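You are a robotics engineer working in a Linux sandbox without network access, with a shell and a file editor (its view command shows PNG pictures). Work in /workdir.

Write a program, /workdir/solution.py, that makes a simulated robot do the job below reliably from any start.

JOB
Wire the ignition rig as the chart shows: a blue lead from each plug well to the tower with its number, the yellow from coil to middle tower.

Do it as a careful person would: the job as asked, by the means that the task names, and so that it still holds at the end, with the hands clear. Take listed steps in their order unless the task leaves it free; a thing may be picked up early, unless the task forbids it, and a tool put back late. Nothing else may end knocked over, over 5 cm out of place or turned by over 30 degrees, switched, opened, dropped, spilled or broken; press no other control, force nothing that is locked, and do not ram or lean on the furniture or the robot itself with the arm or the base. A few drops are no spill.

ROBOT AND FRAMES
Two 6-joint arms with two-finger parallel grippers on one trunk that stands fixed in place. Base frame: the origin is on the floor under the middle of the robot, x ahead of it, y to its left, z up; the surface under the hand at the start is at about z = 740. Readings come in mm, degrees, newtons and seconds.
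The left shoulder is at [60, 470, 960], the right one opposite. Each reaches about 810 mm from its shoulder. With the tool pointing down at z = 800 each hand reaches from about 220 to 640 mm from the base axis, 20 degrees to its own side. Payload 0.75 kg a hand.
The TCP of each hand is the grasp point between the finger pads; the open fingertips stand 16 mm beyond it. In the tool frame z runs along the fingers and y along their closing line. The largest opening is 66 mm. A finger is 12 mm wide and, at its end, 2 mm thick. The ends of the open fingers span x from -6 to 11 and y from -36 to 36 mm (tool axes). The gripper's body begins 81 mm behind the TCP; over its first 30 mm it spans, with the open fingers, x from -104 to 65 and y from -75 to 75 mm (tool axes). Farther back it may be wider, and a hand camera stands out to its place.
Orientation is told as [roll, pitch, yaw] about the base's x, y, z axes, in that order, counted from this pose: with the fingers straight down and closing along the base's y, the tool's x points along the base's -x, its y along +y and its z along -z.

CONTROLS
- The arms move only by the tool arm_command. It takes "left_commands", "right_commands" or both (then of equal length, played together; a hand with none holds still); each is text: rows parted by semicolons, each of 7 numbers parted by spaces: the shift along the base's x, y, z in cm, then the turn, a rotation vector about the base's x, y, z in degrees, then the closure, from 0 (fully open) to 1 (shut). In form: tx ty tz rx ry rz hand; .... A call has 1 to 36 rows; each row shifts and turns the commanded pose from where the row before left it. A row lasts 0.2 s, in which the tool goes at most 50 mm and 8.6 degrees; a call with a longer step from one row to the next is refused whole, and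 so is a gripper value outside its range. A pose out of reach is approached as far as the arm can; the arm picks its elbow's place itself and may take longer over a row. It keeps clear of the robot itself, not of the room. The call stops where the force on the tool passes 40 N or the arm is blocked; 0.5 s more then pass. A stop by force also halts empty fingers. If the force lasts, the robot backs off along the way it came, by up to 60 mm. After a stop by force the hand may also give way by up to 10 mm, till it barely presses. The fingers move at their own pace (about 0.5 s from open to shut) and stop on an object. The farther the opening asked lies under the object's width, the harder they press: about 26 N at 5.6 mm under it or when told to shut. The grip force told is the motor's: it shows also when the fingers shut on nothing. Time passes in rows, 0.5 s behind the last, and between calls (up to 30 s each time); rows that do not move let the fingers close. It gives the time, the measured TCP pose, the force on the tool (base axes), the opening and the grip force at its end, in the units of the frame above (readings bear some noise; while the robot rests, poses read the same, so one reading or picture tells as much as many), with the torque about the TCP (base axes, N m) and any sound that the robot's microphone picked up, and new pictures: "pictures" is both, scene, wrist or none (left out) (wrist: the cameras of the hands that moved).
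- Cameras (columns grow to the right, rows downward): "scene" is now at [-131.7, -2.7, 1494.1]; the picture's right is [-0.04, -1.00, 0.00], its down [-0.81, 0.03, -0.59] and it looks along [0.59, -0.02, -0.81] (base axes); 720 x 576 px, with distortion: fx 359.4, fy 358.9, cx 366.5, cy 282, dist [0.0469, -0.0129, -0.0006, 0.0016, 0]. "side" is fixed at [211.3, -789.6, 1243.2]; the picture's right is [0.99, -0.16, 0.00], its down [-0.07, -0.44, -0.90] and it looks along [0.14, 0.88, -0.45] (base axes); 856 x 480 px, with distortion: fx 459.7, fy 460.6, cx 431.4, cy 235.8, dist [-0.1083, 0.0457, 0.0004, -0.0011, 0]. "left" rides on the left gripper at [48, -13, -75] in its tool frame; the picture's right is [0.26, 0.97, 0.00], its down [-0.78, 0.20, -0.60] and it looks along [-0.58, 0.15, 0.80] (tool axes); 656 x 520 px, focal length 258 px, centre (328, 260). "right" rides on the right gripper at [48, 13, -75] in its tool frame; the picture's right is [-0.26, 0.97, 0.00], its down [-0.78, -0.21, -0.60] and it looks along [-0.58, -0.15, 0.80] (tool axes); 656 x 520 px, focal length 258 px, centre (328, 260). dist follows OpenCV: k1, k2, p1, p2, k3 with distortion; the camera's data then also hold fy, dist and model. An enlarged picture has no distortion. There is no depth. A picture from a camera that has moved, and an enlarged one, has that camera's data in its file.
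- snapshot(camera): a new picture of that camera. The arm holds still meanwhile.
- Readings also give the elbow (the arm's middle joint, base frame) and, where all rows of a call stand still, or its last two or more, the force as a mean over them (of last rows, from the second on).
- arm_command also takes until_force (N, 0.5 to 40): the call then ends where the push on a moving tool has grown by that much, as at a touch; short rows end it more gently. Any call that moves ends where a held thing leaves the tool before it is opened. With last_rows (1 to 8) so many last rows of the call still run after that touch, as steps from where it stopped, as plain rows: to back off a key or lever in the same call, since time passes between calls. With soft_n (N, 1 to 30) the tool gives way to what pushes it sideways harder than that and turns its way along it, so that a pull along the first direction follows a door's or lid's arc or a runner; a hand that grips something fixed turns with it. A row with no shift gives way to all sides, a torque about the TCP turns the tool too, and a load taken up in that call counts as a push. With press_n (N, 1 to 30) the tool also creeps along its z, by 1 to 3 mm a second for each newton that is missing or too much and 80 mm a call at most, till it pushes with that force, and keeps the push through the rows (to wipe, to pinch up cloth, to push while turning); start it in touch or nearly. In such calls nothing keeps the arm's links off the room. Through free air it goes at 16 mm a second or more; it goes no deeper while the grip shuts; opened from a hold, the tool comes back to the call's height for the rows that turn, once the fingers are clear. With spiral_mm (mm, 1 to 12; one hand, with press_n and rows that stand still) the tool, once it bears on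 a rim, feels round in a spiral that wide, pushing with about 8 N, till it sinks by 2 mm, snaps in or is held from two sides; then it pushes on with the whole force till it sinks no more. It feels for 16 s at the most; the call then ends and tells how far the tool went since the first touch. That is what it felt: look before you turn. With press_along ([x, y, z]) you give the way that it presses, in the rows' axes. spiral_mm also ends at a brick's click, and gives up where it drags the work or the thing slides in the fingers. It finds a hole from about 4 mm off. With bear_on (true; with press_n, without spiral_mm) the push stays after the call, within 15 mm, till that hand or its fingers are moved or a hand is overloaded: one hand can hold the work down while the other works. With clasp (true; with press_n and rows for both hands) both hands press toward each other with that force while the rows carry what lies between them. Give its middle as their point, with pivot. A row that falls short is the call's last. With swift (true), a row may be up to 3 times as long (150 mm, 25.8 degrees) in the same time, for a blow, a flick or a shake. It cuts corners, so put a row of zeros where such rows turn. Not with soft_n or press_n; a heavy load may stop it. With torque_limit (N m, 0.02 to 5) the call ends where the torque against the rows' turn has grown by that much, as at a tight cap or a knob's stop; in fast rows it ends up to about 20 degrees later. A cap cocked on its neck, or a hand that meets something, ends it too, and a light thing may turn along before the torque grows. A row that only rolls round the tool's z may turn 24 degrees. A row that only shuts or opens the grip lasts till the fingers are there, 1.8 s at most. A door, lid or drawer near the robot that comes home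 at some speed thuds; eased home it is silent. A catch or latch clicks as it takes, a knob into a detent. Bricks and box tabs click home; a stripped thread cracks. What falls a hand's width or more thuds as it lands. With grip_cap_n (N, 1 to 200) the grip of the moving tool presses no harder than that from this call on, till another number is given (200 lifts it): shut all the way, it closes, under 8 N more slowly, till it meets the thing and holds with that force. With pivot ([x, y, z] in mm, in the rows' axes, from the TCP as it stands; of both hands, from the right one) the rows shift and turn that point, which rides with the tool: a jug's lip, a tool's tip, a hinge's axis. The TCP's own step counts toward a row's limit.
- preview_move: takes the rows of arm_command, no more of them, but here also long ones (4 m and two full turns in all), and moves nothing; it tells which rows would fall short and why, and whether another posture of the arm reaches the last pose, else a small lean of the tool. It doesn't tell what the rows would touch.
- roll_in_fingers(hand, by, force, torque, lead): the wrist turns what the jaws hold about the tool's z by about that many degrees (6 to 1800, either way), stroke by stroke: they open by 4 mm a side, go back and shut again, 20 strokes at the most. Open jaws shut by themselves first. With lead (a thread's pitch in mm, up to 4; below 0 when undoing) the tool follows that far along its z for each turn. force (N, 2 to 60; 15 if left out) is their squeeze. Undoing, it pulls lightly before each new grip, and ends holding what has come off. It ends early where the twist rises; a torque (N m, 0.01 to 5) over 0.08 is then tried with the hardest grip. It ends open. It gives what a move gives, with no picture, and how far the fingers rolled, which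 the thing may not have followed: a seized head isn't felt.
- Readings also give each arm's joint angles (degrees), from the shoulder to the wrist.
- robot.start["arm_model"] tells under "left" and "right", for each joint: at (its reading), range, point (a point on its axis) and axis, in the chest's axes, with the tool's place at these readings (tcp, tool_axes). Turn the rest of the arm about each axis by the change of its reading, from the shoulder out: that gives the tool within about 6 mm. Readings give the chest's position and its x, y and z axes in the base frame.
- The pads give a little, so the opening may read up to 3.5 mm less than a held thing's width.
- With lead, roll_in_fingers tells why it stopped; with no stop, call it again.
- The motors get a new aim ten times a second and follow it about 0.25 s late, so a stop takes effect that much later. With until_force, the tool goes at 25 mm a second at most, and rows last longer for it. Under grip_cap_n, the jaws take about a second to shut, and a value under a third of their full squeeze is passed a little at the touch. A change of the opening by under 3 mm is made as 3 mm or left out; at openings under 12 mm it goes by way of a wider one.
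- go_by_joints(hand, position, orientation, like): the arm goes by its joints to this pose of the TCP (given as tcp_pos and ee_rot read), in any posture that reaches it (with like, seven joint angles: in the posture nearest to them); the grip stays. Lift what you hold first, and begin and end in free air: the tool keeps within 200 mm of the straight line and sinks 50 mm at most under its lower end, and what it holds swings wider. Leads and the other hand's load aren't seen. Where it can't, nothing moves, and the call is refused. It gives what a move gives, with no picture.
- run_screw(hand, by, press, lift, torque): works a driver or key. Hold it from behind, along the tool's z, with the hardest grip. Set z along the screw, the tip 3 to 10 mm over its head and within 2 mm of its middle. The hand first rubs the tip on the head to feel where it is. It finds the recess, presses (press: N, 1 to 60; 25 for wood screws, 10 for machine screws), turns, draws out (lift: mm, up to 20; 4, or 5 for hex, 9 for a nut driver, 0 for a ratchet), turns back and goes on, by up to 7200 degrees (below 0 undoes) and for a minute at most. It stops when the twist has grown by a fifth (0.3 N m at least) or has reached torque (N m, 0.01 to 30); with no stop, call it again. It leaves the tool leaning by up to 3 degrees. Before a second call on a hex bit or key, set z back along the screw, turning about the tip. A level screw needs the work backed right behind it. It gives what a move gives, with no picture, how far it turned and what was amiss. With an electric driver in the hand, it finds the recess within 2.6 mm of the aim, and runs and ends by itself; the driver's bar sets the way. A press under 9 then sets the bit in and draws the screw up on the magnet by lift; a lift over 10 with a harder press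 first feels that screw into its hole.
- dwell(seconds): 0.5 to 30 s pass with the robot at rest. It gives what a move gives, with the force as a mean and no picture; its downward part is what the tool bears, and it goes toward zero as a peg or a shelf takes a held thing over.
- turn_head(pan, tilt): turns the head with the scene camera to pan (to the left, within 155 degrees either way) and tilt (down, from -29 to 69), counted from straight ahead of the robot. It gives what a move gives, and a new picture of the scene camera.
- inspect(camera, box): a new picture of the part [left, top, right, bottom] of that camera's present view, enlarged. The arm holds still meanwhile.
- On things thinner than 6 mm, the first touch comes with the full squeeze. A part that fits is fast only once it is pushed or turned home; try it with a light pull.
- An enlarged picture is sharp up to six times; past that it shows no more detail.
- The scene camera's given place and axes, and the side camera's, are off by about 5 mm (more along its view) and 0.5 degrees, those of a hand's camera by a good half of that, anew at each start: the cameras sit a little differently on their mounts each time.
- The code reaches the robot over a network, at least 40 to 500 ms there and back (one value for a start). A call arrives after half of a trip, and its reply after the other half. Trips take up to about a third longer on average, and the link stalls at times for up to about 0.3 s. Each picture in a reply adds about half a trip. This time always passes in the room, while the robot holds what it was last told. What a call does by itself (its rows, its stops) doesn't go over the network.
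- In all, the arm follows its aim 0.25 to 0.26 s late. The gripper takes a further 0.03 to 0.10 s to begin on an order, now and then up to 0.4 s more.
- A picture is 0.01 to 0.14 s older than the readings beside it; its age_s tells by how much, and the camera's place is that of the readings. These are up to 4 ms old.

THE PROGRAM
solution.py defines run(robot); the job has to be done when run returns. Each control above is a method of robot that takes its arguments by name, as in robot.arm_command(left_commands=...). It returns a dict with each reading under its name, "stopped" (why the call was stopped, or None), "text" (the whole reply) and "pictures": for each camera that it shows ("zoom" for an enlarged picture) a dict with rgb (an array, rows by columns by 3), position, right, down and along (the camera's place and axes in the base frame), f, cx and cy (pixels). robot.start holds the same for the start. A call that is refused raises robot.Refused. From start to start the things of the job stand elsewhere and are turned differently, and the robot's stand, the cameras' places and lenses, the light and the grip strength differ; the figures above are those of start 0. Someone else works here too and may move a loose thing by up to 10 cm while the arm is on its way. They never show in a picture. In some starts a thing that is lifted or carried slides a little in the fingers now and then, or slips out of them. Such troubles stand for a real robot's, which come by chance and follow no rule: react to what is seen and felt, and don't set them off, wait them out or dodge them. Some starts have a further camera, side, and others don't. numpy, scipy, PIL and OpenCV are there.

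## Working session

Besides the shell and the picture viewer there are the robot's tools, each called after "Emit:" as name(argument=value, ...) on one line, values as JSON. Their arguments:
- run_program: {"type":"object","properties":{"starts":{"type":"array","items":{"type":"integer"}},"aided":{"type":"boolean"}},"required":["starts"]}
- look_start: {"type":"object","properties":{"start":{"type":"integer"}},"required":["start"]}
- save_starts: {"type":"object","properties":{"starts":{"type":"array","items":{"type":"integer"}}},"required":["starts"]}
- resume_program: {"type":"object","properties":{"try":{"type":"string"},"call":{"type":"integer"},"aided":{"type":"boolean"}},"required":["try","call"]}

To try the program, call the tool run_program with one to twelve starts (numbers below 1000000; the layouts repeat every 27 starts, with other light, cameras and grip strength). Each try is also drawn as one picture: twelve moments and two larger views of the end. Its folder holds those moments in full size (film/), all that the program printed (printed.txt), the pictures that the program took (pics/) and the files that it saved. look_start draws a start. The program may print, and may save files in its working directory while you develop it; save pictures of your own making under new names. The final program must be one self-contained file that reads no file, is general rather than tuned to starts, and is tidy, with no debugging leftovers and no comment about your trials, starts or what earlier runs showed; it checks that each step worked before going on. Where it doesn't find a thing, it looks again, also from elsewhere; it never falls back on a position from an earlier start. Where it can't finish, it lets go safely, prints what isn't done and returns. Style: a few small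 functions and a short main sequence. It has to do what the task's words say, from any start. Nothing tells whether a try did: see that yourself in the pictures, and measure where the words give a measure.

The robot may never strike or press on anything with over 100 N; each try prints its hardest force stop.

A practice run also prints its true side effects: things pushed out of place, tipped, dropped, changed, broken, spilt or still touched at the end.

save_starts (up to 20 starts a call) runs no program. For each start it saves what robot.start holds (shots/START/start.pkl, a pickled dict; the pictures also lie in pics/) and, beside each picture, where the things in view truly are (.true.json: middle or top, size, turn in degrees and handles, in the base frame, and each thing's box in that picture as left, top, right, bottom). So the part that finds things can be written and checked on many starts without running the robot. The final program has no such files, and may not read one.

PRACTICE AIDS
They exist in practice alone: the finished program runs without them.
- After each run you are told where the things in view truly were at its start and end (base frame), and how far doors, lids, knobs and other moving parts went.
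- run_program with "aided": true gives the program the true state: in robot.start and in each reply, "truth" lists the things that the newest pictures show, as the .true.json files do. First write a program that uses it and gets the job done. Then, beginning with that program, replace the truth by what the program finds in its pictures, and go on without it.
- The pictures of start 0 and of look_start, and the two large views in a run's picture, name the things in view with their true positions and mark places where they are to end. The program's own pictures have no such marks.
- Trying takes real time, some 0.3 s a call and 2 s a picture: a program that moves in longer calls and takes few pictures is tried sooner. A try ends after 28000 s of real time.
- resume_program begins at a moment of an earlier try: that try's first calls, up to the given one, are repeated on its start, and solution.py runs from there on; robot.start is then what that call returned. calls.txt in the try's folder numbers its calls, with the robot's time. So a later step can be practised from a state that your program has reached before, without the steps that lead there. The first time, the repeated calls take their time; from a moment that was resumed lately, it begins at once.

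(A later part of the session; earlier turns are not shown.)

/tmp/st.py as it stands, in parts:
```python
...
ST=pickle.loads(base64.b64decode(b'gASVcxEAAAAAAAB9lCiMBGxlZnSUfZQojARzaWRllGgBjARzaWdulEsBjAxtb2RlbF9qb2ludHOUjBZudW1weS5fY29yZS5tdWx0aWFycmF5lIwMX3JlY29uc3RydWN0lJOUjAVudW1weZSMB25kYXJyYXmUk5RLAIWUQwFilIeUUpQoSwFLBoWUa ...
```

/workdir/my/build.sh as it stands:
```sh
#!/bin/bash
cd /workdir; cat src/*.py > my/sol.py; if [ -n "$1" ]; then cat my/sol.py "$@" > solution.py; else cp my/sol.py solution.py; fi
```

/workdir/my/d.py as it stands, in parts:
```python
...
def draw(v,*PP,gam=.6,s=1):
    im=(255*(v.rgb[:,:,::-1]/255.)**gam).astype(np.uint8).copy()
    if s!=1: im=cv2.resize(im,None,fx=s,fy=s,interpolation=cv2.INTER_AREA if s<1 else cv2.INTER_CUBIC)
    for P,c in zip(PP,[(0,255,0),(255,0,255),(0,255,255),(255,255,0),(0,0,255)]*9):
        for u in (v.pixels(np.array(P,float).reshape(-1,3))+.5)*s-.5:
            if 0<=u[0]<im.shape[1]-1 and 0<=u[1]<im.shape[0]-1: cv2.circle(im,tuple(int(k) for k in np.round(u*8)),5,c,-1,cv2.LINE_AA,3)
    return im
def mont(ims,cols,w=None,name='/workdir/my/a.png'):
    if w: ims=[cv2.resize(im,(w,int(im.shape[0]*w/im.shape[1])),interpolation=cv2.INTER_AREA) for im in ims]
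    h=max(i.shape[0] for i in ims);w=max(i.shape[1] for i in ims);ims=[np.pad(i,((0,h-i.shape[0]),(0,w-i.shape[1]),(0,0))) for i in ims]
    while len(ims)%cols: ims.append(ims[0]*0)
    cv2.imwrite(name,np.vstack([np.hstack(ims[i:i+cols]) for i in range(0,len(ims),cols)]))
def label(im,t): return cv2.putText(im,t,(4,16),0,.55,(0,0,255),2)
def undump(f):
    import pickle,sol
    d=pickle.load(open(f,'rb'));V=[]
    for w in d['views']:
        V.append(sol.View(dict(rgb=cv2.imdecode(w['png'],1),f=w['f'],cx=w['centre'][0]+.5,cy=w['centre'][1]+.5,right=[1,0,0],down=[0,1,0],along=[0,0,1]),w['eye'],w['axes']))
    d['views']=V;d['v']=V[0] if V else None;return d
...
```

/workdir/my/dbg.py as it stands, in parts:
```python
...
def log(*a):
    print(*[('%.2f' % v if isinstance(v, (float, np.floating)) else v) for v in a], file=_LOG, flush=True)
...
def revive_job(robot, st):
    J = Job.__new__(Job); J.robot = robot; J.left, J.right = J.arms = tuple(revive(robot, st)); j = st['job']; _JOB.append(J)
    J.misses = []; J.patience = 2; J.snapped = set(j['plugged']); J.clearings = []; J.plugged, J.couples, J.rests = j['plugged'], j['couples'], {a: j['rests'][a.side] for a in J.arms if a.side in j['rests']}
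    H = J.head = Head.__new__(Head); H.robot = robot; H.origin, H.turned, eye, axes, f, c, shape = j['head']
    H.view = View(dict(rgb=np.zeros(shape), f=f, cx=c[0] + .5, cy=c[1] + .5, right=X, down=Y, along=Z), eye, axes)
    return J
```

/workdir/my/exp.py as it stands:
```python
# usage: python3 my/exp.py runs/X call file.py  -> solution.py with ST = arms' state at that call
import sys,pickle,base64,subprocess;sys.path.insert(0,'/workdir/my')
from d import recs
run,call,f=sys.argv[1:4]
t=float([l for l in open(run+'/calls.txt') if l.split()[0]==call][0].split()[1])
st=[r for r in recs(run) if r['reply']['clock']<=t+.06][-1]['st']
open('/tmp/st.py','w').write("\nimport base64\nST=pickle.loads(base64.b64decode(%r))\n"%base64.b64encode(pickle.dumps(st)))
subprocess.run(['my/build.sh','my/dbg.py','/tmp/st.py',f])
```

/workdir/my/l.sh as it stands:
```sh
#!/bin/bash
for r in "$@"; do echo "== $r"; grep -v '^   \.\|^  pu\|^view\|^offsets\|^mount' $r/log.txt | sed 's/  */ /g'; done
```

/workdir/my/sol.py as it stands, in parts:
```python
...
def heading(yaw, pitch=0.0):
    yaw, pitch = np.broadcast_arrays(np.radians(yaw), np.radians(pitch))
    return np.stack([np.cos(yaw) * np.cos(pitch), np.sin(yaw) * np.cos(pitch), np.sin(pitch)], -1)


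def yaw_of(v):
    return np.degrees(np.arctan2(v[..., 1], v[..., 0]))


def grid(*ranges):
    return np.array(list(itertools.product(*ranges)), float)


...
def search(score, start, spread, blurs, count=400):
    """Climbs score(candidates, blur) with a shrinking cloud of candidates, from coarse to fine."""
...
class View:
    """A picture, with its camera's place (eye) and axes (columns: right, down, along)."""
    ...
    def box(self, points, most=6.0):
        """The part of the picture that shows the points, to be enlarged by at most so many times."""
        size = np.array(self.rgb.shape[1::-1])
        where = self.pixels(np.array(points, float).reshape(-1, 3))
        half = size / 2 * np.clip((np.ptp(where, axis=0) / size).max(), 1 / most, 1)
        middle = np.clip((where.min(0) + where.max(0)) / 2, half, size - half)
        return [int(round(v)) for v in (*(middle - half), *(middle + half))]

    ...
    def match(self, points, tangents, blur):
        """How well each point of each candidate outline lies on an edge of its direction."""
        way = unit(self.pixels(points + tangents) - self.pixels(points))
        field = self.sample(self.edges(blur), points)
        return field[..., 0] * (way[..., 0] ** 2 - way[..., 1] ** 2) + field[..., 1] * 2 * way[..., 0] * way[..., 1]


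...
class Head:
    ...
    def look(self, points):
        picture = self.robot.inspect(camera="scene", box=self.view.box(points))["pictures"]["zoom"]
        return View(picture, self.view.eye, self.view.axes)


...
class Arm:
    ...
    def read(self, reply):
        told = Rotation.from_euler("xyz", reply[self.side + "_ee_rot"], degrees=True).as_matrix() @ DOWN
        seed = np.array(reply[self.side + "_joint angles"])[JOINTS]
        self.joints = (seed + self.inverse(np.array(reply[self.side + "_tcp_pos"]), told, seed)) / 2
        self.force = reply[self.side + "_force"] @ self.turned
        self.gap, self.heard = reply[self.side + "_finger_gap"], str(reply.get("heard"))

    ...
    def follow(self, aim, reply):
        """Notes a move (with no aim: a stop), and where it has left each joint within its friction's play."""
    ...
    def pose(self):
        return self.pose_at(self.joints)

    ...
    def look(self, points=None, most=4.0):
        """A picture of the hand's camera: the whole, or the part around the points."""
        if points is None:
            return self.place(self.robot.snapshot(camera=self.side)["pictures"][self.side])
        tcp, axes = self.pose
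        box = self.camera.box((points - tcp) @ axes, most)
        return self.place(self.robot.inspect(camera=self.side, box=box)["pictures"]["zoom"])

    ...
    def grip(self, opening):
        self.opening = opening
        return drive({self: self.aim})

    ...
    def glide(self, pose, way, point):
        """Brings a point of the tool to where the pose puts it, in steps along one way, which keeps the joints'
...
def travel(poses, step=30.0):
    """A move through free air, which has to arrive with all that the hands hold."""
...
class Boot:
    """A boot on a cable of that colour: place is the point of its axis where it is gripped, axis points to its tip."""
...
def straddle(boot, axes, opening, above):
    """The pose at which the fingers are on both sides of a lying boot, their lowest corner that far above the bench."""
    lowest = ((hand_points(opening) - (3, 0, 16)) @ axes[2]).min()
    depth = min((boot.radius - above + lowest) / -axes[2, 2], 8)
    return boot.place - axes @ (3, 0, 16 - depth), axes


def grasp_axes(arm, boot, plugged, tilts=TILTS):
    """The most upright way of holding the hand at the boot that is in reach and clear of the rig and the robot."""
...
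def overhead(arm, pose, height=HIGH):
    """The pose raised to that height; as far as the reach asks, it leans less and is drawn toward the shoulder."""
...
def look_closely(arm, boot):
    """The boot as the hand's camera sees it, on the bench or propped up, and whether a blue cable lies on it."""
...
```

```bash
cd /workdir && my/l.sh runs/060_start8118 | grep 'survey\|lane\|short' | cut -c1-220 | head -14; cat > my/e41.py <<'EOF'
def run(robot):
    J = revive_job(robot, ST)
    for A in J.arms: A.follow(None, robot.start)
    A = J.right
    print(A.pose[0], A.gap, A.force, A.pose[1].round(2).tolist())
    v = A.look(A.pose[0] + grid((-30,30),(-30,30),(-20,0)))
    cv2.imwrite('h.png', v.rgb[:, :, ::-1])
    r = robot.snapshot(camera='scene')
    T = r['truth']; T = T['things'] if isinstance(T, dict) else T
    for t in T:
        c = (np.array(t['centre']) - A.origin) @ A.turned
        if 'boot' in t['name'] and np.linalg.norm(c - A.pose[0]) < 60: print(c, (c - A.pose[0]) @ A.pose[1])
    if 'side' in r['pictures'] or 1:
        try:
            s = View(robot.snapshot(camera='side')['pictures']['side'])
            p = A.turned @ A.pose[0] + A.origin
            cv2.imwrite('s.png', robot.inspect(camera='side', box=s.box(p + grid((-30,30),(-30,30),(-20,0))))['pictures']['zoom']['rgb'][:, :, ::-1])
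        except Exception as e: print(e)
EOF
python3 my/exp.py runs/060_start8118 250 my/e41.py
```

```text
survey 11 2 yg(-73,271)91 bb(-248,403)89 yg(-45,-57)-84 bb(-29,334)82 bg(-78,-154)-93 bg(-214,-169)-90 bg(-151,-88)-87 bb(-209,320)87 bb(-170,401)90 bg(-241,-86)-88
lane [-242. -165. 0.]
short [ 0.7 -1.4 0.6]
short [-0.5 -0.7 -0.4]
survey 14 2 bb(-244,403)89 bg(-78,-154)-93 bb(-29,334)82 bg(-151,-88)-87 bb(-170,401)91 bb(-209,320)88 bg(-236,-86)-89 yg(-235,164)91 yg(-223,-168)-89
survey 15 3 bb(-244,403)89 bg(-78,-154)-92 bb(-29,334)82 bg(-151,-88)-87 bb(-209,320)88 bb(-170,401)89 bg(-236,-86)-89 yg(-236,164)91 yg(-229,-167)-94 bg(-212,-170)-90
short [0.8 0.3 0. ]
survey 17 3 bb(-49,277)60 bb(-244,403)89 bb(-170,401)90 bg(-151,-88)-86 bg(-177,-187)-90 bb(-209,320)88 bg(-236,-86)-89 yg(-235,164)91 yg(-229,-167)-94 bg(-212,-170)-91
short [ 0.1 -1.1 0.4]
short [-1.4 0.3 -0.4]
survey 23 3 bb(-244,403)89 bg(-151,-88)-87 bb(-170,401)90 bb(-209,320)88 bg(-236,-86)-89 yg(-235,164)91 yg(-229,-167)-94 bg(-211,-170)-91
short [ 0.7 -0.9 0.2]
short [-0. -0.8 -0.3]
survey 28 2 bb(-244,403)89 bb(-209,320)88 bg(-235,-86)-89 yg(-235,164)91 yg(-223,-168)-89
```

Emit:
resume_program(try="059_start8118", call=274, aided=true)

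```text
start 8118: the program ran to its end; ended at 418 s after 4 calls; force stops 0; side effects: ign lead1 b is still touched; ign lead4 b is still touched; picture: runs/061_start8118/film.png
truly, at the start (base frame, mm): ignition lead middle [248.0, 34.0, 745.0]; plug boot middle [245.0, 289.0, 749.0], turned -176.0 degrees; tower boot middle [251.0, -216.0, 748.0], turned 0.0 degrees; ignition lead middle [281.0, -49.0, 745.0]; plug boot middle [284.0, 206.0, 749.0], turned -177.0 degrees; tower boot middle [278.0, -299.0, 748.0], turned -1.0 degrees; ignition lead middle [332.0, 31.0, 745.0]; plug boot middle [323.0, 286.0, 749.0], turned -174.0 degrees; tower boot middle [341.0, -218.0, 748.0], turned 1.0 degrees; ignition lead middle [438.0, -35.0, 745.0]; plug boot middle [464.0, 219.0, 749.0], turned 176.0 degrees; tower boot middle [413.0, -283.0, 748.0], turned -5.0 degrees; coil lead middle [430.0, -18.0, 748.0]; tower boot middle [419.0, 151.0, 748.0], turned 3.0 degrees; tower boot middle [445.0, -187.0, 749.0], turned -159.0 degrees; flange nut middle [385.0, 380.0, 746.0], turned -90.0 degrees
truly, at the end (base frame, mm): ignition lead middle [249.0, 33.0, 745.0]; plug boot middle [248.0, 289.0, 750.0], turned -179.0 degrees; tower boot middle [255.0, -216.0, 749.0], turned 1.0 degrees; ignition lead middle [281.0, -48.0, 745.0]; plug boot middle [282.0, 207.0, 750.0], turned 0.0 degrees; tower boot middle [280.0, -298.0, 747.0], turned 179.0 degrees; ignition lead middle [352.0, -69.0, 773.0]; plug boot middle [486.0, 10.0, 802.0], turned 41.0 degrees; tower boot middle [480.0, -151.0, 792.0], turned -100.0 degrees; ignition lead middle [362.0, 28.0, 777.0]; plug boot middle [486.0, 150.0, 802.0], turned 90.0 degrees; tower boot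 middle [480.0, -99.0, 792.0], turned 92.0 degrees; coil lead middle [264.0, -127.0, 749.0]; tower boot middle [258.0, 42.0, 749.0], turned -176.0 degrees; tower boot middle [262.0, -297.0, 749.0], turned -9.0 degrees; flange nut middle [385.0, 430.0, 746.0], turned -90.0 degrees
[-230.5 -167.9   32.7] 18.2 [-0.9 -1.9  8. ] [[0.09, 1.0, -0.02], [0.96, -0.09, -0.28], [-0.28, 0.01, -0.96]]
[ WARN:0@490.666] global loadsave.cpp:1063 imwrite_ Unsupported depth image for selected encoder is fallbacked to CV_8U.
[-217.  -176.4   10.4] [-0.7 14.  23.6]
[-234.  -175.3   12.4] [-1.8 -3.  21.6]
```

```bash
cd /workdir && sed -i 's/v.rgb\[:, :, ::-1\])/np.uint8(v.rgb[:, :, ::-1]))/' my/e41.py && python3 my/exp.py runs/060_start8118 250 my/e41.py; grep -A22 '^survey 28' runs/060_start8118/log.txt | cut -c1-170
```

```text
survey 28 2 bb(-244,403)89 bb(-209,320)88 bg(-235,-86)-89 yg(-235,164)91 yg(-223,-168)-89
   . 451.8 r [-228.4 -178.3  177.4] lag [-0.2  1.   0.1  0.9 -3.   0. ] F [-2.6 -3.4  0.7] gap 27.40 
   . 453.3 r [-222.  -167.1   82.7] lag [-0.3  1.1  1.  -0.1 -0.9 -0. ] F [0.2 0.4 1.5] gap 27.40 
   . 454.2 r [-223.8 -168.7   60. ] lag [-0.1  1.2  0.1 -0.3  0.3  0.1] F [0.6 1.2 1.5] gap 27.40 
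take 29 right gray [-231.2 -164.6   15.6] off [-8.1  3.7  7.2] yaw -94 pitch -3 q 0.37 [0.0, -0.32, -0.95]
   . 456.2 r [-230.  -164.7   52.7] lag [ 0.2  0.9  0.6  0.3 -0.3  0.2] F [1.  0.4 1.8] gap 27.40 
   . 457.1 r [-232.2 -165.7   39.3] lag [ 0.1  0.9  0.3  0.2 -0.2  0. ] F [0.6 1.  1.7] gap 27.40 
   . 458.1 r [-229.5 -165.    34. ] lag [ 0.2  1.1 -0.5  0.8 -0.1 -1. ] F [-0.6 -5.   9.6] gap 27.60 
   . 459.0 r [-228.9 -164.9   32.4] lag [ 0.4  1.5  0.3  1.  -0.3 -0.8] F [ 3.  -2.  12.2] gap 27.70 
   . 459.9 r [-228.8 -164.8   31.9] lag [ 0.6  1.9  0.4  1.2 -0.5 -0.8] F [ 2.3 -4.6 24.6] gap 27.70 
   . 460.8 r [-228.1 -164.2   32.1] lag [ 0.1  0.9  0.3  0.6 -0.1 -0.4] F [ 2.   2.8 12.7] gap 27.60 
short [3.  0.2 5.6]
laden False True [ 44.3  17.9 133.9 -19.3  42.8 148.8]
   . 461.9 r [-228.6 -164.5   32.3] lag [-0.   1.   0.2  0.8 -0.1 -0.7] F [ 0.7  2.6 12. ] gap 18.60 
   . 462.8 r [-229.7 -164.5   31.2] lag [ 0.2  2.3  0.4  1.  -0.5 -1.2] F [ 1.5 -1.7 22.5] gap 18.60 
   . 463.7 r [-229.6 -164.1   31.2] lag [-0.   1.7  0.3  1.  -0.2 -1.3] F [ 0.5 -1.4 19.8] gap 18.60 
   . 464.8 r [-229.  -164.3   30.5] lag [ 0.2  1.6  0.3  1.   0.  -0.8] F [ 3.6 -2.3 15.1] gap 9.90 
held [ 3.7 -2.1 15. ] 9.90
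   . 466.3 r [-234.  -213.5   63.5] lag [-0.6 -2.3  0.2 -0.8  0.4 -0.4] F [ 2.1  3.  -3.3] gap 9.50 
   . 470.4 r [-248.  -222.   379.8] lag [-0.4 -0.9 -0.5  0.4  0.6 -0.1] F [ 0.   0.2 -2.3] gap 9.50 
   . 473.9 r [-130.8 -118.3  375.5] lag [-0.1 -0.5  0.7 -0.2 -1.6 -0.2] F [-3.1 -2.2 -2.4] gap 9.50 
   . 477.5 r [-97.4  10.3 326.3] lag [-0.1 -0.8 -0.1  0.  -0.4  0.1] F [-5.4 -3.2 -2.4] gap 9.50 
   . 479.2 r [-88.2  37.7 245.3] lag [ 0.4 -0.9  0.8 -0.  -0.7  0. ] F [0.6 0.1 1.8] gap 9.50 
```

Emit:
resume_program(try="059_start8118", call=277, aided=true)

```text
start 8118: the program ran to its end; ended at 421 s after 4 calls; force stops 0; side effects: ign lead1 b is still touched; picture: runs/062_start8118/film.png
truly, at the start (base frame, mm): ignition lead middle [248.0, 34.0, 745.0]; plug boot middle [245.0, 289.0, 749.0], turned -176.0 degrees; tower boot middle [251.0, -216.0, 748.0], turned 0.0 degrees; ignition lead middle [281.0, -49.0, 745.0]; plug boot middle [284.0, 206.0, 749.0], turned -177.0 degrees; tower boot middle [278.0, -299.0, 748.0], turned -1.0 degrees; ignition lead middle [332.0, 31.0, 745.0]; plug boot middle [323.0, 286.0, 749.0], turned -174.0 degrees; tower boot middle [341.0, -218.0, 748.0], turned 1.0 degrees; ignition lead middle [438.0, -35.0, 745.0]; plug boot middle [464.0, 219.0, 749.0], turned 176.0 degrees; tower boot middle [413.0, -283.0, 748.0], turned -5.0 degrees; coil lead middle [430.0, -18.0, 748.0]; tower boot middle [419.0, 151.0, 748.0], turned 3.0 degrees; tower boot middle [445.0, -187.0, 749.0], turned -159.0 degrees; flange nut middle [385.0, 380.0, 746.0], turned -90.0 degrees
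truly, at the end (base frame, mm): ignition lead middle [249.0, 33.0, 745.0]; plug boot middle [245.0, 289.0, 750.0], turned -179.0 degrees; tower boot middle [252.0, -216.0, 749.0], turned 1.0 degrees; ignition lead middle [280.0, -47.0, 745.0]; plug boot middle [284.0, 208.0, 750.0], turned -1.0 degrees; tower boot middle [281.0, -297.0, 747.0], turned -178.0 degrees; ignition lead middle [352.0, -69.0, 774.0]; plug boot middle [486.0, 10.0, 802.0], turned 41.0 degrees; tower boot middle [480.0, -151.0, 792.0], turned -101.0 degrees; ignition lead middle [362.0, 28.0, 777.0]; plug boot middle [486.0, 150.0, 802.0], turned 90.0 degrees; tower boot middle [480.0, -99.0, 792.0], turned 92.0 degrees; coil lead middle [263.0, -127.0, 746.0]; tower boot middle [258.0, 42.0, 749.0], turned -175.0 degrees; tower boot middle [264.0, -297.0, 748.0], turned -2.0 degrees; flange nut middle [385.0, 430.0, 746.0], turned -90.0 degrees
[-230.  -167.6   28.7] 17.7 [-5.5 -3.3 28.7] [[0.09, 1.0, -0.01], [0.96, -0.09, -0.28], [-0.28, 0.02, -0.96]]
[-215.  -175.4   10.4] [-0.9 15.3 19.6]
[-232.  -175.3   11.4] [-2.6 -1.7 18.8]
```

Emit:
resume_program(try="059_start8118", call=279, aided=true)

```text
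start 8118: the program ran to its end; ended at 424 s after 4 calls; force stops 0; side effects: ign lead1 b is still touched; ign lead4 b is still touched; picture: runs/063_start8118/film.png
truly, at the start (base frame, mm): ignition lead middle [248.0, 34.0, 745.0]; plug boot middle [245.0, 289.0, 749.0], turned -176.0 degrees; tower boot middle [251.0, -216.0, 748.0], turned 0.0 degrees; ignition lead middle [281.0, -49.0, 745.0]; plug boot middle [284.0, 206.0, 749.0], turned -177.0 degrees; tower boot middle [278.0, -299.0, 748.0], turned -1.0 degrees; ignition lead middle [332.0, 31.0, 745.0]; plug boot middle [323.0, 286.0, 749.0], turned -174.0 degrees; tower boot middle [341.0, -218.0, 748.0], turned 1.0 degrees; ignition lead middle [438.0, -35.0, 745.0]; plug boot middle [464.0, 219.0, 749.0], turned 176.0 degrees; tower boot middle [413.0, -283.0, 748.0], turned -5.0 degrees; coil lead middle [430.0, -18.0, 748.0]; tower boot middle [419.0, 151.0, 748.0], turned 3.0 degrees; tower boot middle [445.0, -187.0, 749.0], turned -159.0 degrees; flange nut middle [385.0, 380.0, 746.0], turned -90.0 degrees
truly, at the end (base frame, mm): ignition lead middle [248.0, 33.0, 745.0]; plug boot middle [245.0, 288.0, 750.0], turned -179.0 degrees; tower boot middle [249.0, -216.0, 749.0], turned -1.0 degrees; ignition lead middle [274.0, -96.0, 755.0]; plug boot middle [283.0, 158.0, 750.0], turned -2.0 degrees; tower boot middle [278.0, -343.0, 784.0], turned -177.0 degrees; ignition lead middle [352.0, -69.0, 774.0]; plug boot middle [486.0, 10.0, 802.0], turned 41.0 degrees; tower boot middle [480.0, -151.0, 792.0], turned -101.0 degrees; ignition lead middle [362.0, 28.0, 777.0]; plug boot middle [486.0, 150.0, 802.0], turned 90.0 degrees; tower boot middle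 [480.0, -99.0, 792.0], turned 92.0 degrees; coil lead middle [259.0, -179.0, 763.0]; tower boot middle [264.0, -11.0, 749.0], turned 179.0 degrees; tower boot middle [262.0, -347.0, 787.0], turned 3.0 degrees; flange nut middle [385.0, 430.0, 746.0], turned -90.0 degrees
[-231.7 -213.6   65.8] 10.1 [ 1.7  3.3 -4.2] [[0.01, 1.0, -0.01], [0.94, -0.01, -0.33], [-0.33, -0.0, -0.94]]
[-218.1 -221.3   47.5] [-1.  13.7 19.7]
[-234.1 -225.2   50.5] [-5.9 -2.2 18.3]
```

```bash
cd /workdir && python3 - <<'EOF'
import sys;sys.path.insert(0,'my')
from d import *
mont([label(cv2.imread('runs/%s_start8118/%s.png'%(n,k)),n) for k in 'hs' for n in ('061','062','063')],3,w=520)
EOF
```

```text
(no output)
```

View /workdir/my/a.png

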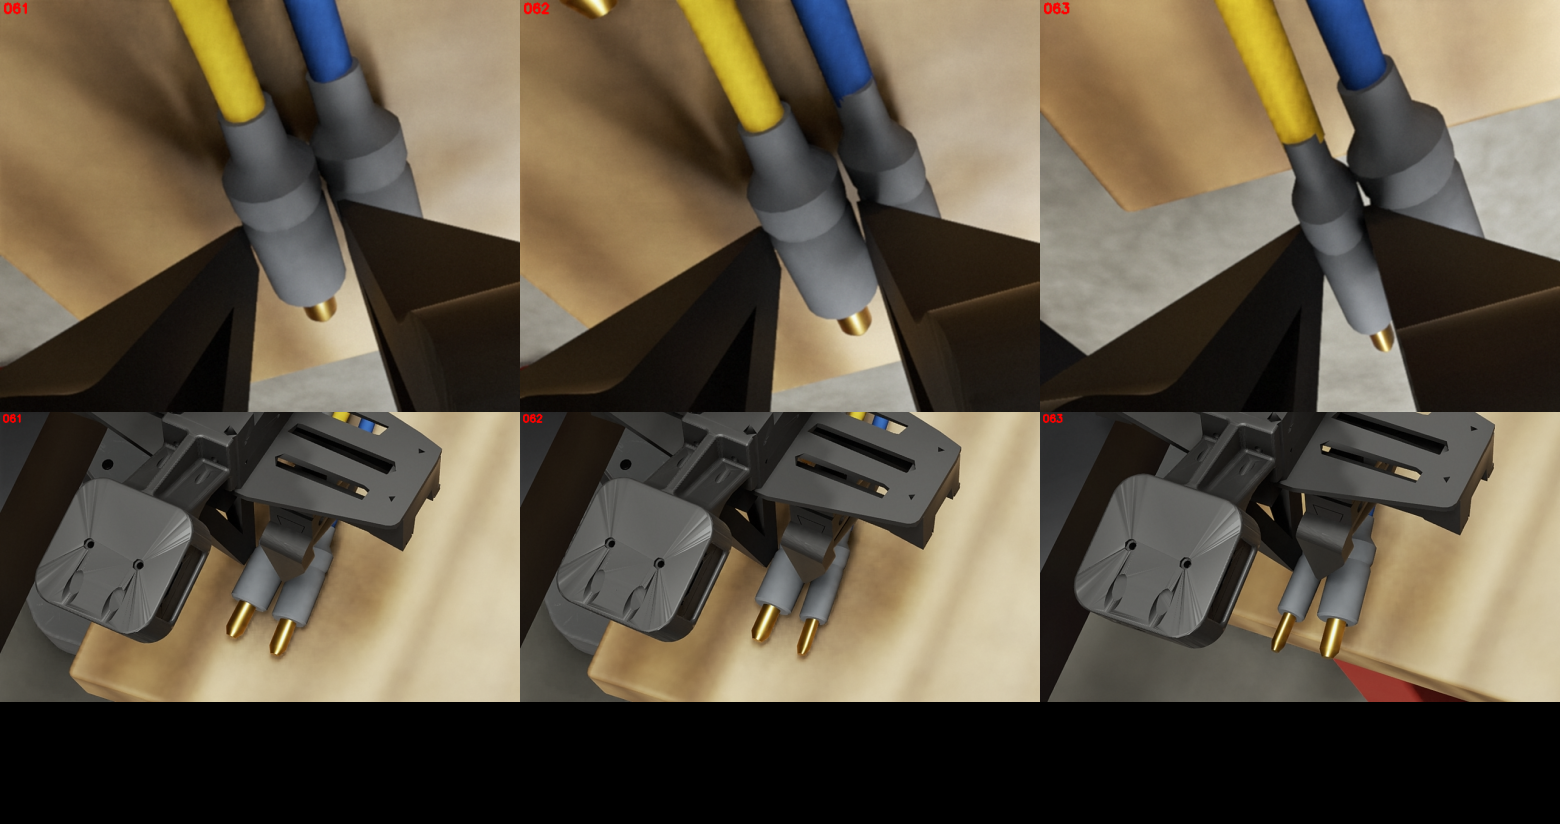

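```bash
cd /workdir && cat my/t19.py; cat > my/t42.py <<'EOF'
import sys,glob,re;sys.path.insert(0,'/workdir/my')
import numpy as np
n=0;out=[]
for f in sorted(glob.glob('runs/0[3-6]*/log.txt')):
    if f[5:8] not in ('032','033','037','043','046','047','052','057','058','060'): continue
    L=open(f).read().split('\n');last=None
    for i,l in enumerate(L):
        if l.startswith('take'): last=l.split()[1];fmax=0;sh=[]
        if last is None: continue
        m=re.search(r' F \[([^\]]*)\]',l)
        if m: fmax=max(fmax,float(m[1].split()[2]))
        if l.startswith('short'): sh.append(float(l[7:-1].split()[2]))
        if l.startswith('held'):
            n+=1
            if sh and max(sh)>2.5 or fmax>17: out.append((f[5:-8],last,sh,fmax,l));print(*out[-1])
            last=None
print(n,len(out))
open('/tmp/list.txt','w').write(' '.join('runs/%s/%03d_take.pkl'%(o[0],int(o[1])) for o in out))
EOF
python3 my/t42.py
```

```text
# take dumps: guess (magenta) and fit (green)
import sys;sys.path.insert(0,'/workdir/my')
from d import *;from sol import *
ims=[]
for f in sys.argv[2:]:
    d=undump(f);v=d['v'];B=[Boot(b['kind'],b['place'],b['axis']) for b in (d['b'],d.get('b0',d['b']))]
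    ims.append(label(draw(v,*[outline([b.solid],v.eye,3)[0] for b in B]),f[5:]+' %.2f'%d['b']['quality']))
c=int(sys.argv[1]);mont(ims,c,min(656,1900//c))
032_start20 15 [] 21.5 held [ 2.5  1.7 14. ] 11.20
032_start20 32 [] 22.2 held [ 2.9  1.1 10.8] 12.00
032_start20 37 [] 20.1 held [ 3.   1.  11.9] 11.20
032_start21 13 [] 24.4 held [ 3.9 -1.7 14.6] 10.00
032_start21 15 [] 19.8 held [ 1.3 -2.7 10.2] 10.00
032_start21 45 [] 17.2 held [3.5 0.7 9.8] 11.60
032_start22 28 [] 19.7 held [ 2.5 -2.8 10.9] 10.80
032_start98 21 [] 25.9 held [ 3.5 -0.2 12.4] 11.50
032_start98 33 [] 24.1 held [ 2.6 -0.1 10.5] 12.20
032_start98 34 [] 24.5 held [ 4.5  0.9 14.9] 11.00
033_start113 19 [] 19.0 held [ 3.5 -0.8  9. ] 10.40
033_start115 16 [] 17.7 held [ 2.8 -0.4 11.2] 10.50
033_start115 20 [] 20.5 held [ 3.2 -1.9 11.9] 12.00
033_start115 21 [] 23.9 held [ 2.6  2.5 12.4] 10.60
033_start115 25 [] 17.8 held [ 3.2  0.8 12. ] 10.60
033_start115 31 [] 30.9 held [ 3.9 -1.9 10.5] 12.20
033_start115 32 [] 23.5 held [ 1.6 -0.8 12.3] 10.60
033_start115 36 [] 24.1 held [ 4.2  0.8 10.1] 12.50
033_start116 29 [] 32.1 held [ 2.4 -2.3 10.8] 10.40
033_start122 39 [] 21.5 held [ 3.1  0.6 10.2] 11.60
033_start122 44 [] 18.5 held [ 2.1  0.4 12.5] 11.20
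033_start125 38 [] 20.5 held [ 4.2  1.1 16.2] 11.30
033_start126 29 [] 38.7 held [ 4.3  0.1 16.6] 11.50
033_start126 33 [] 18.5 held [ 2.1 -0.6 11.3] 10.30
033_start126 40 [] 19.4 held [ 4.  -0.5 10.6] 10.30
033_start129 13 [] 24.8 held [ 3.1 -2.7 13.9] 10.80
033_start129 24 [] 27.7 held [ 3.3  0.4 14.5] 11.00
033_start132 23 [] 26.3 held [ 2.4 -2.  10.9] 12.20
033_start132 38 [] 19.3 held [ 2.6  0.2 10.5] 11.80
033_start133 39 [] 17.6 held [ 1.2 -1.3 14.3] 10.10
033_start136 39 [] 18.5 held [ 3.2  0.5 11. ] 10.80
037_start135 12 [] 19.7 held [ 3.1 -0.9  9.4] 11.10
037_start135 20 [] 18.9 held [ 3.8  0.7 14.6] 13.60
037_start137 36 [] 21.0 held [ 3.3  0.6 11. ] 11.50
037_start144 16 [] 17.4 held [ 2.9 -1.5 11.3] 10.20
037_start145 34 [] 18.7 held [ 2.5  1.5 11.3] 11.50
037_start153 21 [] 23.4 held [ 3.1  0.6 10.5] 11.90
037_start153 33 [] 17.8 held [ 2.4 -1.  10.3] 11.90
037_start153 38 [] 21.1 held [ 2.5  1.6 12.4] 11.20
037_start163 35 [] 19.7 held [ 4.8  3.8 17.2] 11.50
037_start163 44 [] 17.1 held [ 3.7 -1.3 11.2] 10.80
037_start163 48 [] 18.5 held [ 3.2 -0.3 11.5] 10.60
043_start148 19 [] 17.2 held [ 2.7 -0.4 11.2] 10.60
043_start148 35 [] 17.4 held [ 2.2 -1.1 11.7] 10.60
043_start155 38 [] 24.7 held [ 2.   0.2 12.4] 11.30
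043_start157 20 [] 17.2 held [ 3.5  1.2 11.9] 12.00
043_start157 25 [] 20.3 held [ 3.9  1.7 11.8] 12.00
043_start157 36 [] 25.2 held [ 4.3  0.4 12. ] 12.00
043_start157 41 [] 25.6 held [ 3.  -1.8 14.2] 11.50
043_start161 38 [] 20.3 held [ 3.   0.7 11.9] 12.30
043_start190 57 [] 21.1 held [ 3.   1.  10.8] 11.80
043_start217 31 [] 19.3 held [ 4.1 -2.5 11.4] 10.40
043_start217 41 [] 39.3 held [ 6.5 -7.2 21.3] 9.50
043_start217 62 [] 17.3 held [ 2.1 -1.2 11.4] 10.20
043_start244 48 [] 18.0 held [ 4.   1.7 11.4] 11.50
043_start244 53 [] 21.1 held [ 2.5  0.1 12. ] 11.50
046_start2703 26 [4.3] 19.8 held [ 4.2  3.3 10. ] 12.10
046_start2703 31 [0.7] 17.9 held [ 2.6 -1.  10.6] 12.00
046_start2705 12 [3.8] 18.5 held [ 3.2  2.4 14.6] 10.30
046_start2705 14 [4.3] 28.1 held [ 3.8  0.1 14.9] 10.60
046_start2705 15 [3.2] 5.9 held [2.2 0.1 8.7] 10.10
046_start2705 21 [4.0] 14.5 held [ 5.7  1.3 13.2] 11.50
046_start2705 26 [3.9] 21.3 held [ 3.5  1.9 13.6] 11.70
046_start2705 37 [4.0] 20.1 held [ 3.6  0.3 13.5] 12.00
046_start2705 42 [4.0] 24.5 held [ 3.8 -4.1 15.4] 11.50
046_start2706 24 [1.4] 19.8 held [ 2.3  1.2 11.5] 11.90
046_start2706 36 [1.1] 22.2 held [ 3.1  1.4 10.7] 11.50
046_start2706 42 [2.3] 17.4 held [ 4.3 -0.9 13.1] 11.20
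046_start2707 20 [0.9] 21.5 held [ 1.6  0.9 11.2] 11.10
046_start2707 36 [0.5] 19.0 held [ 3.  -0.7 10. ] 11.50
046_start2708 12 [4.9] 14.5 held [ 2.5  0.4 16.5] 10.10
046_start2714 16 [5.3] 15.8 held [ 2.8 -0.3 15.1] 10.30
046_start2717 13 [3.8] 14.8 held [ 2.8  0.4 11.5] 10.10
046_start2717 41 [5.6] 19.2 held [ 4.   0.2 15.8] 10.90
046_start2721 12 [8.5] 14.3 held [ 4.3  3.8 20.9] 10.60
046_start2721 15 [6.5] 9.2 held [ 6.3  1.5 16.2] 10.60
046_start2721 16 [2.6] 18.3 held [ 3.2 -1.2 12.6] 11.90
046_start2721 25 [5.7] 14.8 held [ 3.7  2.2 15.3] 11.90
046_start2721 30 [6.7] 17.8 held [ 5.3 -0.6 15.6] 12.20
046_start2721 33 [6.2] 20.7 held [ 5.   3.  15.4] 12.50
046_start2721 37 [6.2] 16.7 held [ 3.2  0.3 16. ] 12.90
046_start2721 42 [11.4, 11.4] 28.6 held [ 6.8  3.6 19.7] 13.20
046_start2721 44 [5.5] 17.5 held [ 4.8  2.3 14.8] 12.50
046_start2721 47 [6.7] 12.9 held [ 4.1  1.5 16.4] 12.50
046_start2721 50 [5.6] 12.7 held [ 4.4  0.3 14.3] 12.20
046_start2721 53 [7.0] 14.5 held [ 5.   1.1 16.3] 12.20
046_start2721 56 [4.0] 18.5 held [ 4.3  0.8 13. ] 11.90
046_start2721 59 [5.8] 15.0 held [ 3.1  1.9 16.1] 12.50
046_start2721 62 [6.5] 17.8 held [ 4.8  0.5 15.8] 11.90
046_start2721 65 [6.3] 12.4 held [ 5.3  0.2 15.5] 11.90
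046_start2721 68 [6.9] 13.9 held [ 5.2  1.5 15.9] 11.90
046_start2721 71 [5.6] 10.1 held [ 4.1  3.  14.7] 11.90
046_start2721 74 [6.3] 11.1 held [ 5.5 -0.1 15.5] 11.90
046_start2721 77 [6.7] 12.4 held [ 5.   0.4 16. ] 11.90
046_start2721 80 [6.8] 11.0 held [ 5.2  1.3 15.6] 11.90
046_start2721 83 [6.5] 17.6 held [ 4.7 -1.  15.6] 12.20
046_start2721 86 [7.0] 14.3 held [ 4.7  0.9 16.1] 11.90
046_start2721 89 [6.3] 14.8 held [ 5.4 -0.2 15.6] 11.90
046_start2721 92 [6.6] 14.2 held [ 4.5  2.6 16.1] 11.90
046_start2721 95 [7.0] 13.7 held [ 4.7 -0.5 16.1] 11.90
046_start2721 98 [6.5] 14.2 held [ 3.5  3.5 16.2] 23.10
046_start2721 100 [11.1, 11.7] 23.0 held [ 9.  -0.5 19.4] 12.90
046_start2721 102 [6.1] 13.1 held [ 4.6  2.1 15.2] 11.90
046_start2721 105 [5.1] 13.5 held [ 4.9  1.3 14.3] 11.90
046_start2721 108 [7.0] 11.9 held [ 5.1 -0.5 16.1] 11.90
046_start2721 111 [4.9] 16.8 held [ 4.1  1.6 14.1] 12.50
046_start2724 28 [1.1] 25.0 held [ 2.9 -0.2 11.9] 11.20
046_start2724 34 [0.7] 17.5 held [ 2.7 -1.7 10.4] 12.10
046_start2724 35 [0.7] 21.0 held [ 2.9 -0.8 11.6] 11.30
046_start2725 12 [3.9] 15.0 held [ 2.8  2.1 12.4] 10.50
046_start2725 26 [0.6] 17.3 held [ 3.8 -0.7 11.1] 10.20
046_start2725 31 [0.8] 17.3 held [ 3.1 -0.6 12.3] 10.00
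047_start244 38 [3.7] 15.7 held [ 2.1 -1.4 10.4] 9.90
047_start2705 18 [4.5] 15.5 held [ 4.6 -0.3 15. ] 10.30
047_start2721 13 [4.1] 21.7 held [ 3.8 -1.9 13.8] 11.60
047_start2721 17 [2.9] 10.0 held [3.  0.1 9.4] 10.60
047_start2721 24 [5.2] 19.0 held [ 3.4 -2.  15.5] 12.20
047_start5400 20 [5.1] 16.5 held [ 3.3  1.4 14.4] 11.60
047_start5401 38 [3.6] 19.1 held [ 3.  -2.4 14.2] 9.90
047_start5413 15 [6.5] 9.2 held [ 0.8 -2.2 14.7] 10.00
047_start5413 44 [4.0] 2.2 held [ 4.7 -0.4 14.6] 10.00
052_start2721 13 [4.3] 16.2 held [ 4.8 -1.  14.1] 11.20
052_start5408 12 [4.9] 10.0 held [ 2.8  1.  14.2] 10.10
052_start5414 46 [4.5] 11.5 held [ 2.7  0.5 14.2] 11.20
052_start5417 33 [5.1] 18.2 held [ 3.7  1.8 15.2] 10.60
052_start5417 38 [0.3] 23.6 held [ 4.5  0.2 12.9] 9.90
052_start5418 36 [1.0] 21.7 held [ 2.6 -0.1 12.1] 10.20
052_start5419 14 [4.8] 7.4 held [ 2.8  2.3 16.2] 9.70
057_start2721 13 [3.7] 21.3 held [ 3.3 -1.  14.1] 11.90
057_start2721 16 [4.0] 9.0 held [ 2.8 -1.3 11.2] 10.60
057_start2721 26 [5.7] 12.4 held [ 1.6  2.4 14.8] 11.90
057_start2721 35 [8.0] 17.2 held [ 5.9  2.7 10.3] 12.20
057_start5421 13 [3.4] 13.6 held [ 4.  -2.1 13.4] 10.00
057_start5424 14 [3.5] 11.8 held [ 1.9 -0.1 13.2] 10.00
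057_start5424 35 [1.9] 17.4 held [ 2.5  0.6 10.3] 10.00
057_start5425 12 [3.6] 14.0 held [-0.2  1.8 11.6] 10.20
057_start8101 18 [8.7] 3.1 held [ 4.   0.  12.6] 10.90
057_start8121 13 [3.6] 19.4 held [ 3.3 -2.3 13.9] 10.80
057_start8121 16 [3.1] 8.8 held [ 3.1 -1.2  9.7] 10.20
058_start8100 20 [4.1] 6.7 held [3.  0.4 8.6] 11.70
058_start8105 18 [4.4] 20.9 held [ 4.5  0.9 14.5] 10.50
058_start8108 12 [2.6] 6.9 held [ 2.  -0.2 15.1] 9.90
058_start8112 14 [3.7] 17.3 held [ 3.9  2.7 15.7] 10.40
060_start8118 29 [5.6] 24.6 held [ 3.7 -2.1 15. ] 9.90
1312 144
```

```bash
cd /workdir && python3 my/t42.py | grep -v '046_start2721' | python3 -c "
import sys,re
sys.path.insert(0,'my')
from d import *
ims=[];F=[]
for l in sys.stdin:
    m=re.match(r'(\S+) (\d+) \[([\d.]+)',l)
    if m and float(m[3])>3.3:
        f='runs/%s/%03d_take.pkl'%(m[1],int(m[2]));F.append(f);d=undump(f);ims.append(label(cv2.resize(draw(d['v']),(270,214),interpolation=cv2.INTER_AREA),m[1].replace('_start',' ')+' '+m[2]+' '+m[3]))
mont(ims,7);open('my/blocked.txt','w').write(' '.join(F))"
```

```text
(no output)
```

View /workdir/my/a.png

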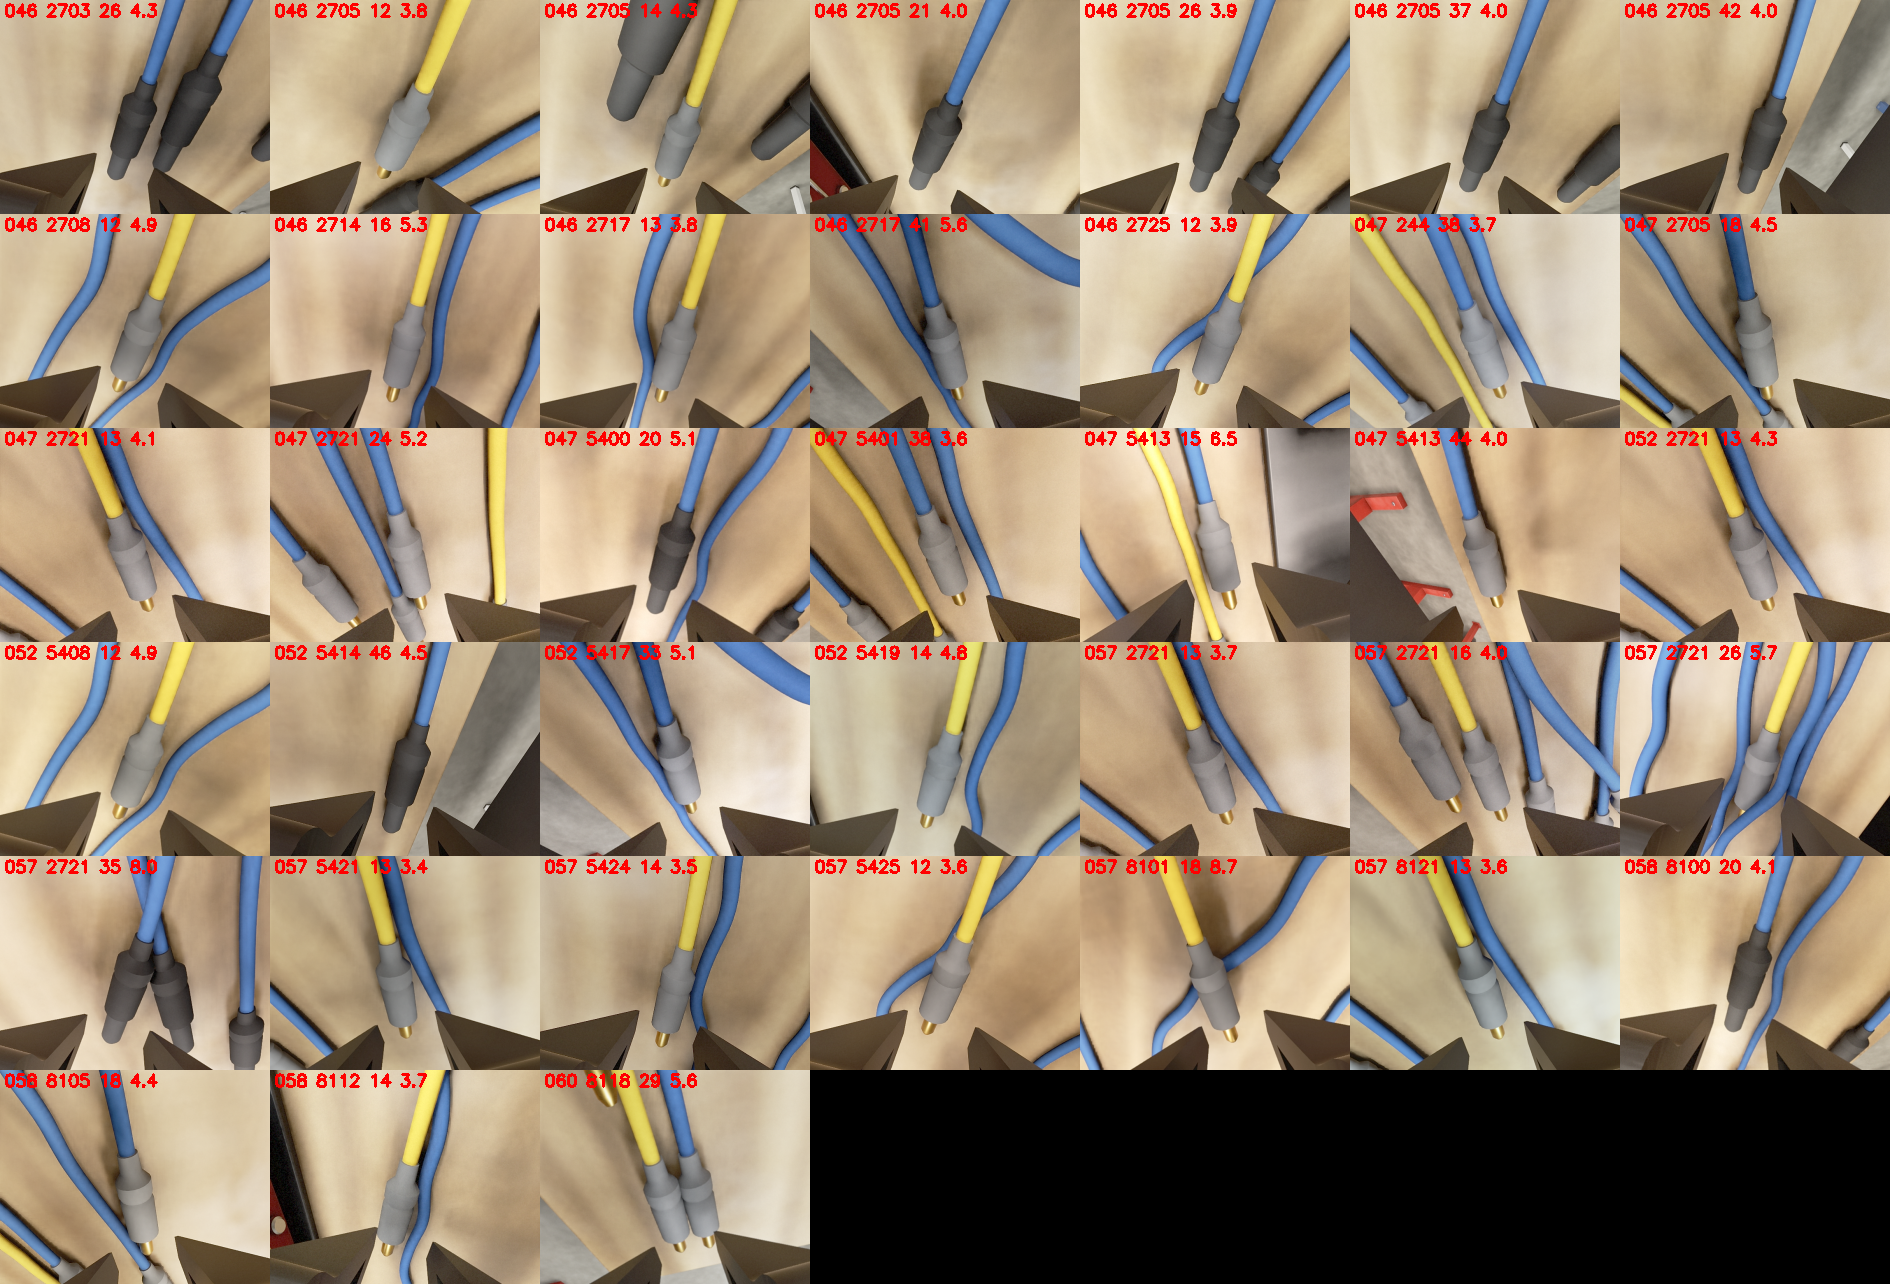

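```bash
cd /workdir && cat > my/e42.py <<'EOF'
def shot(robot, A, tag):
    v = A.look(A.pose[0] + grid((-35,35),(-35,35),(-20,0)))
    cv2.imwrite('h%s.png' % tag, np.uint8(v.rgb[:, :, ::-1]))
    r = robot.snapshot(camera='scene')
    T = r['truth']; T = T['things'] if isinstance(T, dict) else T
    C = [(np.array(t['centre']) - A.origin) @ A.turned for t in T if 'boot' in t['name']]
    print(tag, A.pose[0], A.gap, A.force, *[c for c in C if np.linalg.norm(c - A.pose[0]) < 75])
def start(robot):
    J = revive_job(robot, ST)
    for A in J.arms: A.follow(None, robot.start)
    arm = J.right
    boot = Boot('gray', (-229, -167, 8.5), heading(-92))
    axes, arm.opening = grasp_axes(arm, boot, J.plugged), 27
    hover = straddle(boot, axes, arm.opening, 0)[0] + 42 * np.cross(boot.axis, axes[:, 1]), axes
    travel({arm: overhead(arm, hover)}, 45)
    travel({arm: (hover[0] + 20 * Z, axes)})
    travel({arm: hover})
    seen = look_closely(arm, boot)[0]
    return J, arm, seen, grasp_axes(arm, seen, J.plugged)
EOF
cat my/e42.py - > my/e43.py <<'EOF'
def run(robot):
    J, arm, seen, axes = start(robot)
    arm.opening = 17
    way = heading(yaw_of(seen.axis))
    tcp = straddle(seen, axes, arm.opening, 1.5)[0]
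    travel({arm: (tcp - 28 * way + 26 * Z, axes)})
    print(arm.glide((tcp - 28 * way, axes), -Z, 14 * Z), tcp)
    shot(robot, arm, 1)
    print(arm.glide((tcp, axes), way, 14 * Z))
    shot(robot, arm, 2)
    arm.grip(0)
    travel({arm: (tcp + 30 * Z, axes)})
    shot(robot, arm, 3)
EOF
python3 my/exp.py runs/060_start8118 250 my/e43.py
```

```text
(no output)
```

Emit:
resume_program(try="059_start8118", call=257, aided=true)

```text
start 8118: the program crashed; ended at 402 s after 2 calls; force stops 0; side effects: none; picture: runs/064_start8118/film.png
truly, at the start (base frame, mm): ignition lead middle [248.0, 34.0, 745.0]; plug boot middle [245.0, 289.0, 749.0], turned -176.0 degrees; tower boot middle [251.0, -216.0, 748.0], turned 0.0 degrees; ignition lead middle [281.0, -49.0, 745.0]; plug boot middle [284.0, 206.0, 749.0], turned -177.0 degrees; tower boot middle [278.0, -299.0, 748.0], turned -1.0 degrees; ignition lead middle [332.0, 31.0, 745.0]; plug boot middle [323.0, 286.0, 749.0], turned -174.0 degrees; tower boot middle [341.0, -218.0, 748.0], turned 1.0 degrees; ignition lead middle [438.0, -35.0, 745.0]; plug boot middle [464.0, 219.0, 749.0], turned 176.0 degrees; tower boot middle [413.0, -283.0, 748.0], turned -5.0 degrees; coil lead middle [430.0, -18.0, 748.0]; tower boot middle [419.0, 151.0, 748.0], turned 3.0 degrees; tower boot middle [445.0, -187.0, 749.0], turned -159.0 degrees; flange nut middle [385.0, 380.0, 746.0], turned -90.0 degrees
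truly, at the end (base frame, mm): ignition lead middle [249.0, 33.0, 745.0]; plug boot middle [248.0, 289.0, 750.0], turned -179.0 degrees; tower boot middle [255.0, -216.0, 749.0], turned 1.0 degrees; ignition lead middle [281.0, -49.0, 745.0]; plug boot middle [284.0, 206.0, 750.0], turned 179.0 degrees; tower boot middle [278.0, -299.0, 748.0], turned -1.0 degrees; ignition lead middle [352.0, -69.0, 773.0]; plug boot middle [486.0, 10.0, 802.0], turned 42.0 degrees; tower boot middle [480.0, -151.0, 792.0], turned -100.0 degrees; ignition lead middle [362.0, 28.0, 777.0]; plug boot middle [486.0, 150.0, 802.0], turned 90.0 degrees; tower boot middle [480.0, -99.0, 792.0], turned 92.0 degrees; coil lead middle [263.0, -127.0, 751.0]; tower boot middle [258.0, 42.0, 749.0], turned -176.0 degrees; tower boot middle [261.0, -296.0, 752.0], turned -10.0 degrees; flange nut middle [385.0, 430.0, 746.0], turned -90.0 degrees
Traceback (most recent call last):
  File "solution.py", line 1580, in run
    J, arm, seen, axes = start(robot)
                         ~~~~~^^^^^^^
  File "solution.py", line 1574, in start
    travel({arm: overhead(arm, hover)}, 45)
    ~~~~~~^^^^^^^^^^^^^^^^^^^^^^^^^^^^^^^^^
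  File "solution.py", line 481, in travel
    raise Failed("a boot has slipped out of the fingers")
<run_path>.Failed: a boot has slipped out of the fingers
```

```bash
cd /workdir && sed -i 's/for A in J.arms: A.follow(None, robot.start)/for A in J.arms: A.follow(None, robot.start); A.held = None; A.opening = 27\n    J.plugged = {"tower 2", "well 2", "tower 4", "well 4"}; J.snapped = set(J.plugged); J.rests = {}/' my/e42.py my/e43.py && python3 my/exp.py runs/060_start8118 250 my/e43.py
cat > my/h.py <<'EOF'
import sys,glob;sys.path.insert(0,'/workdir/my')
from d import *
F=[f for r in sys.argv[2:] for f in sorted(glob.glob('/workdir/runs/%s_*/h*.png'%r))]
mont([label(cv2.imread(f),f[14:17]+f[-6:-4]) for f in F],int(sys.argv[1]),w=380)
EOF
```

```text
(no output)
```

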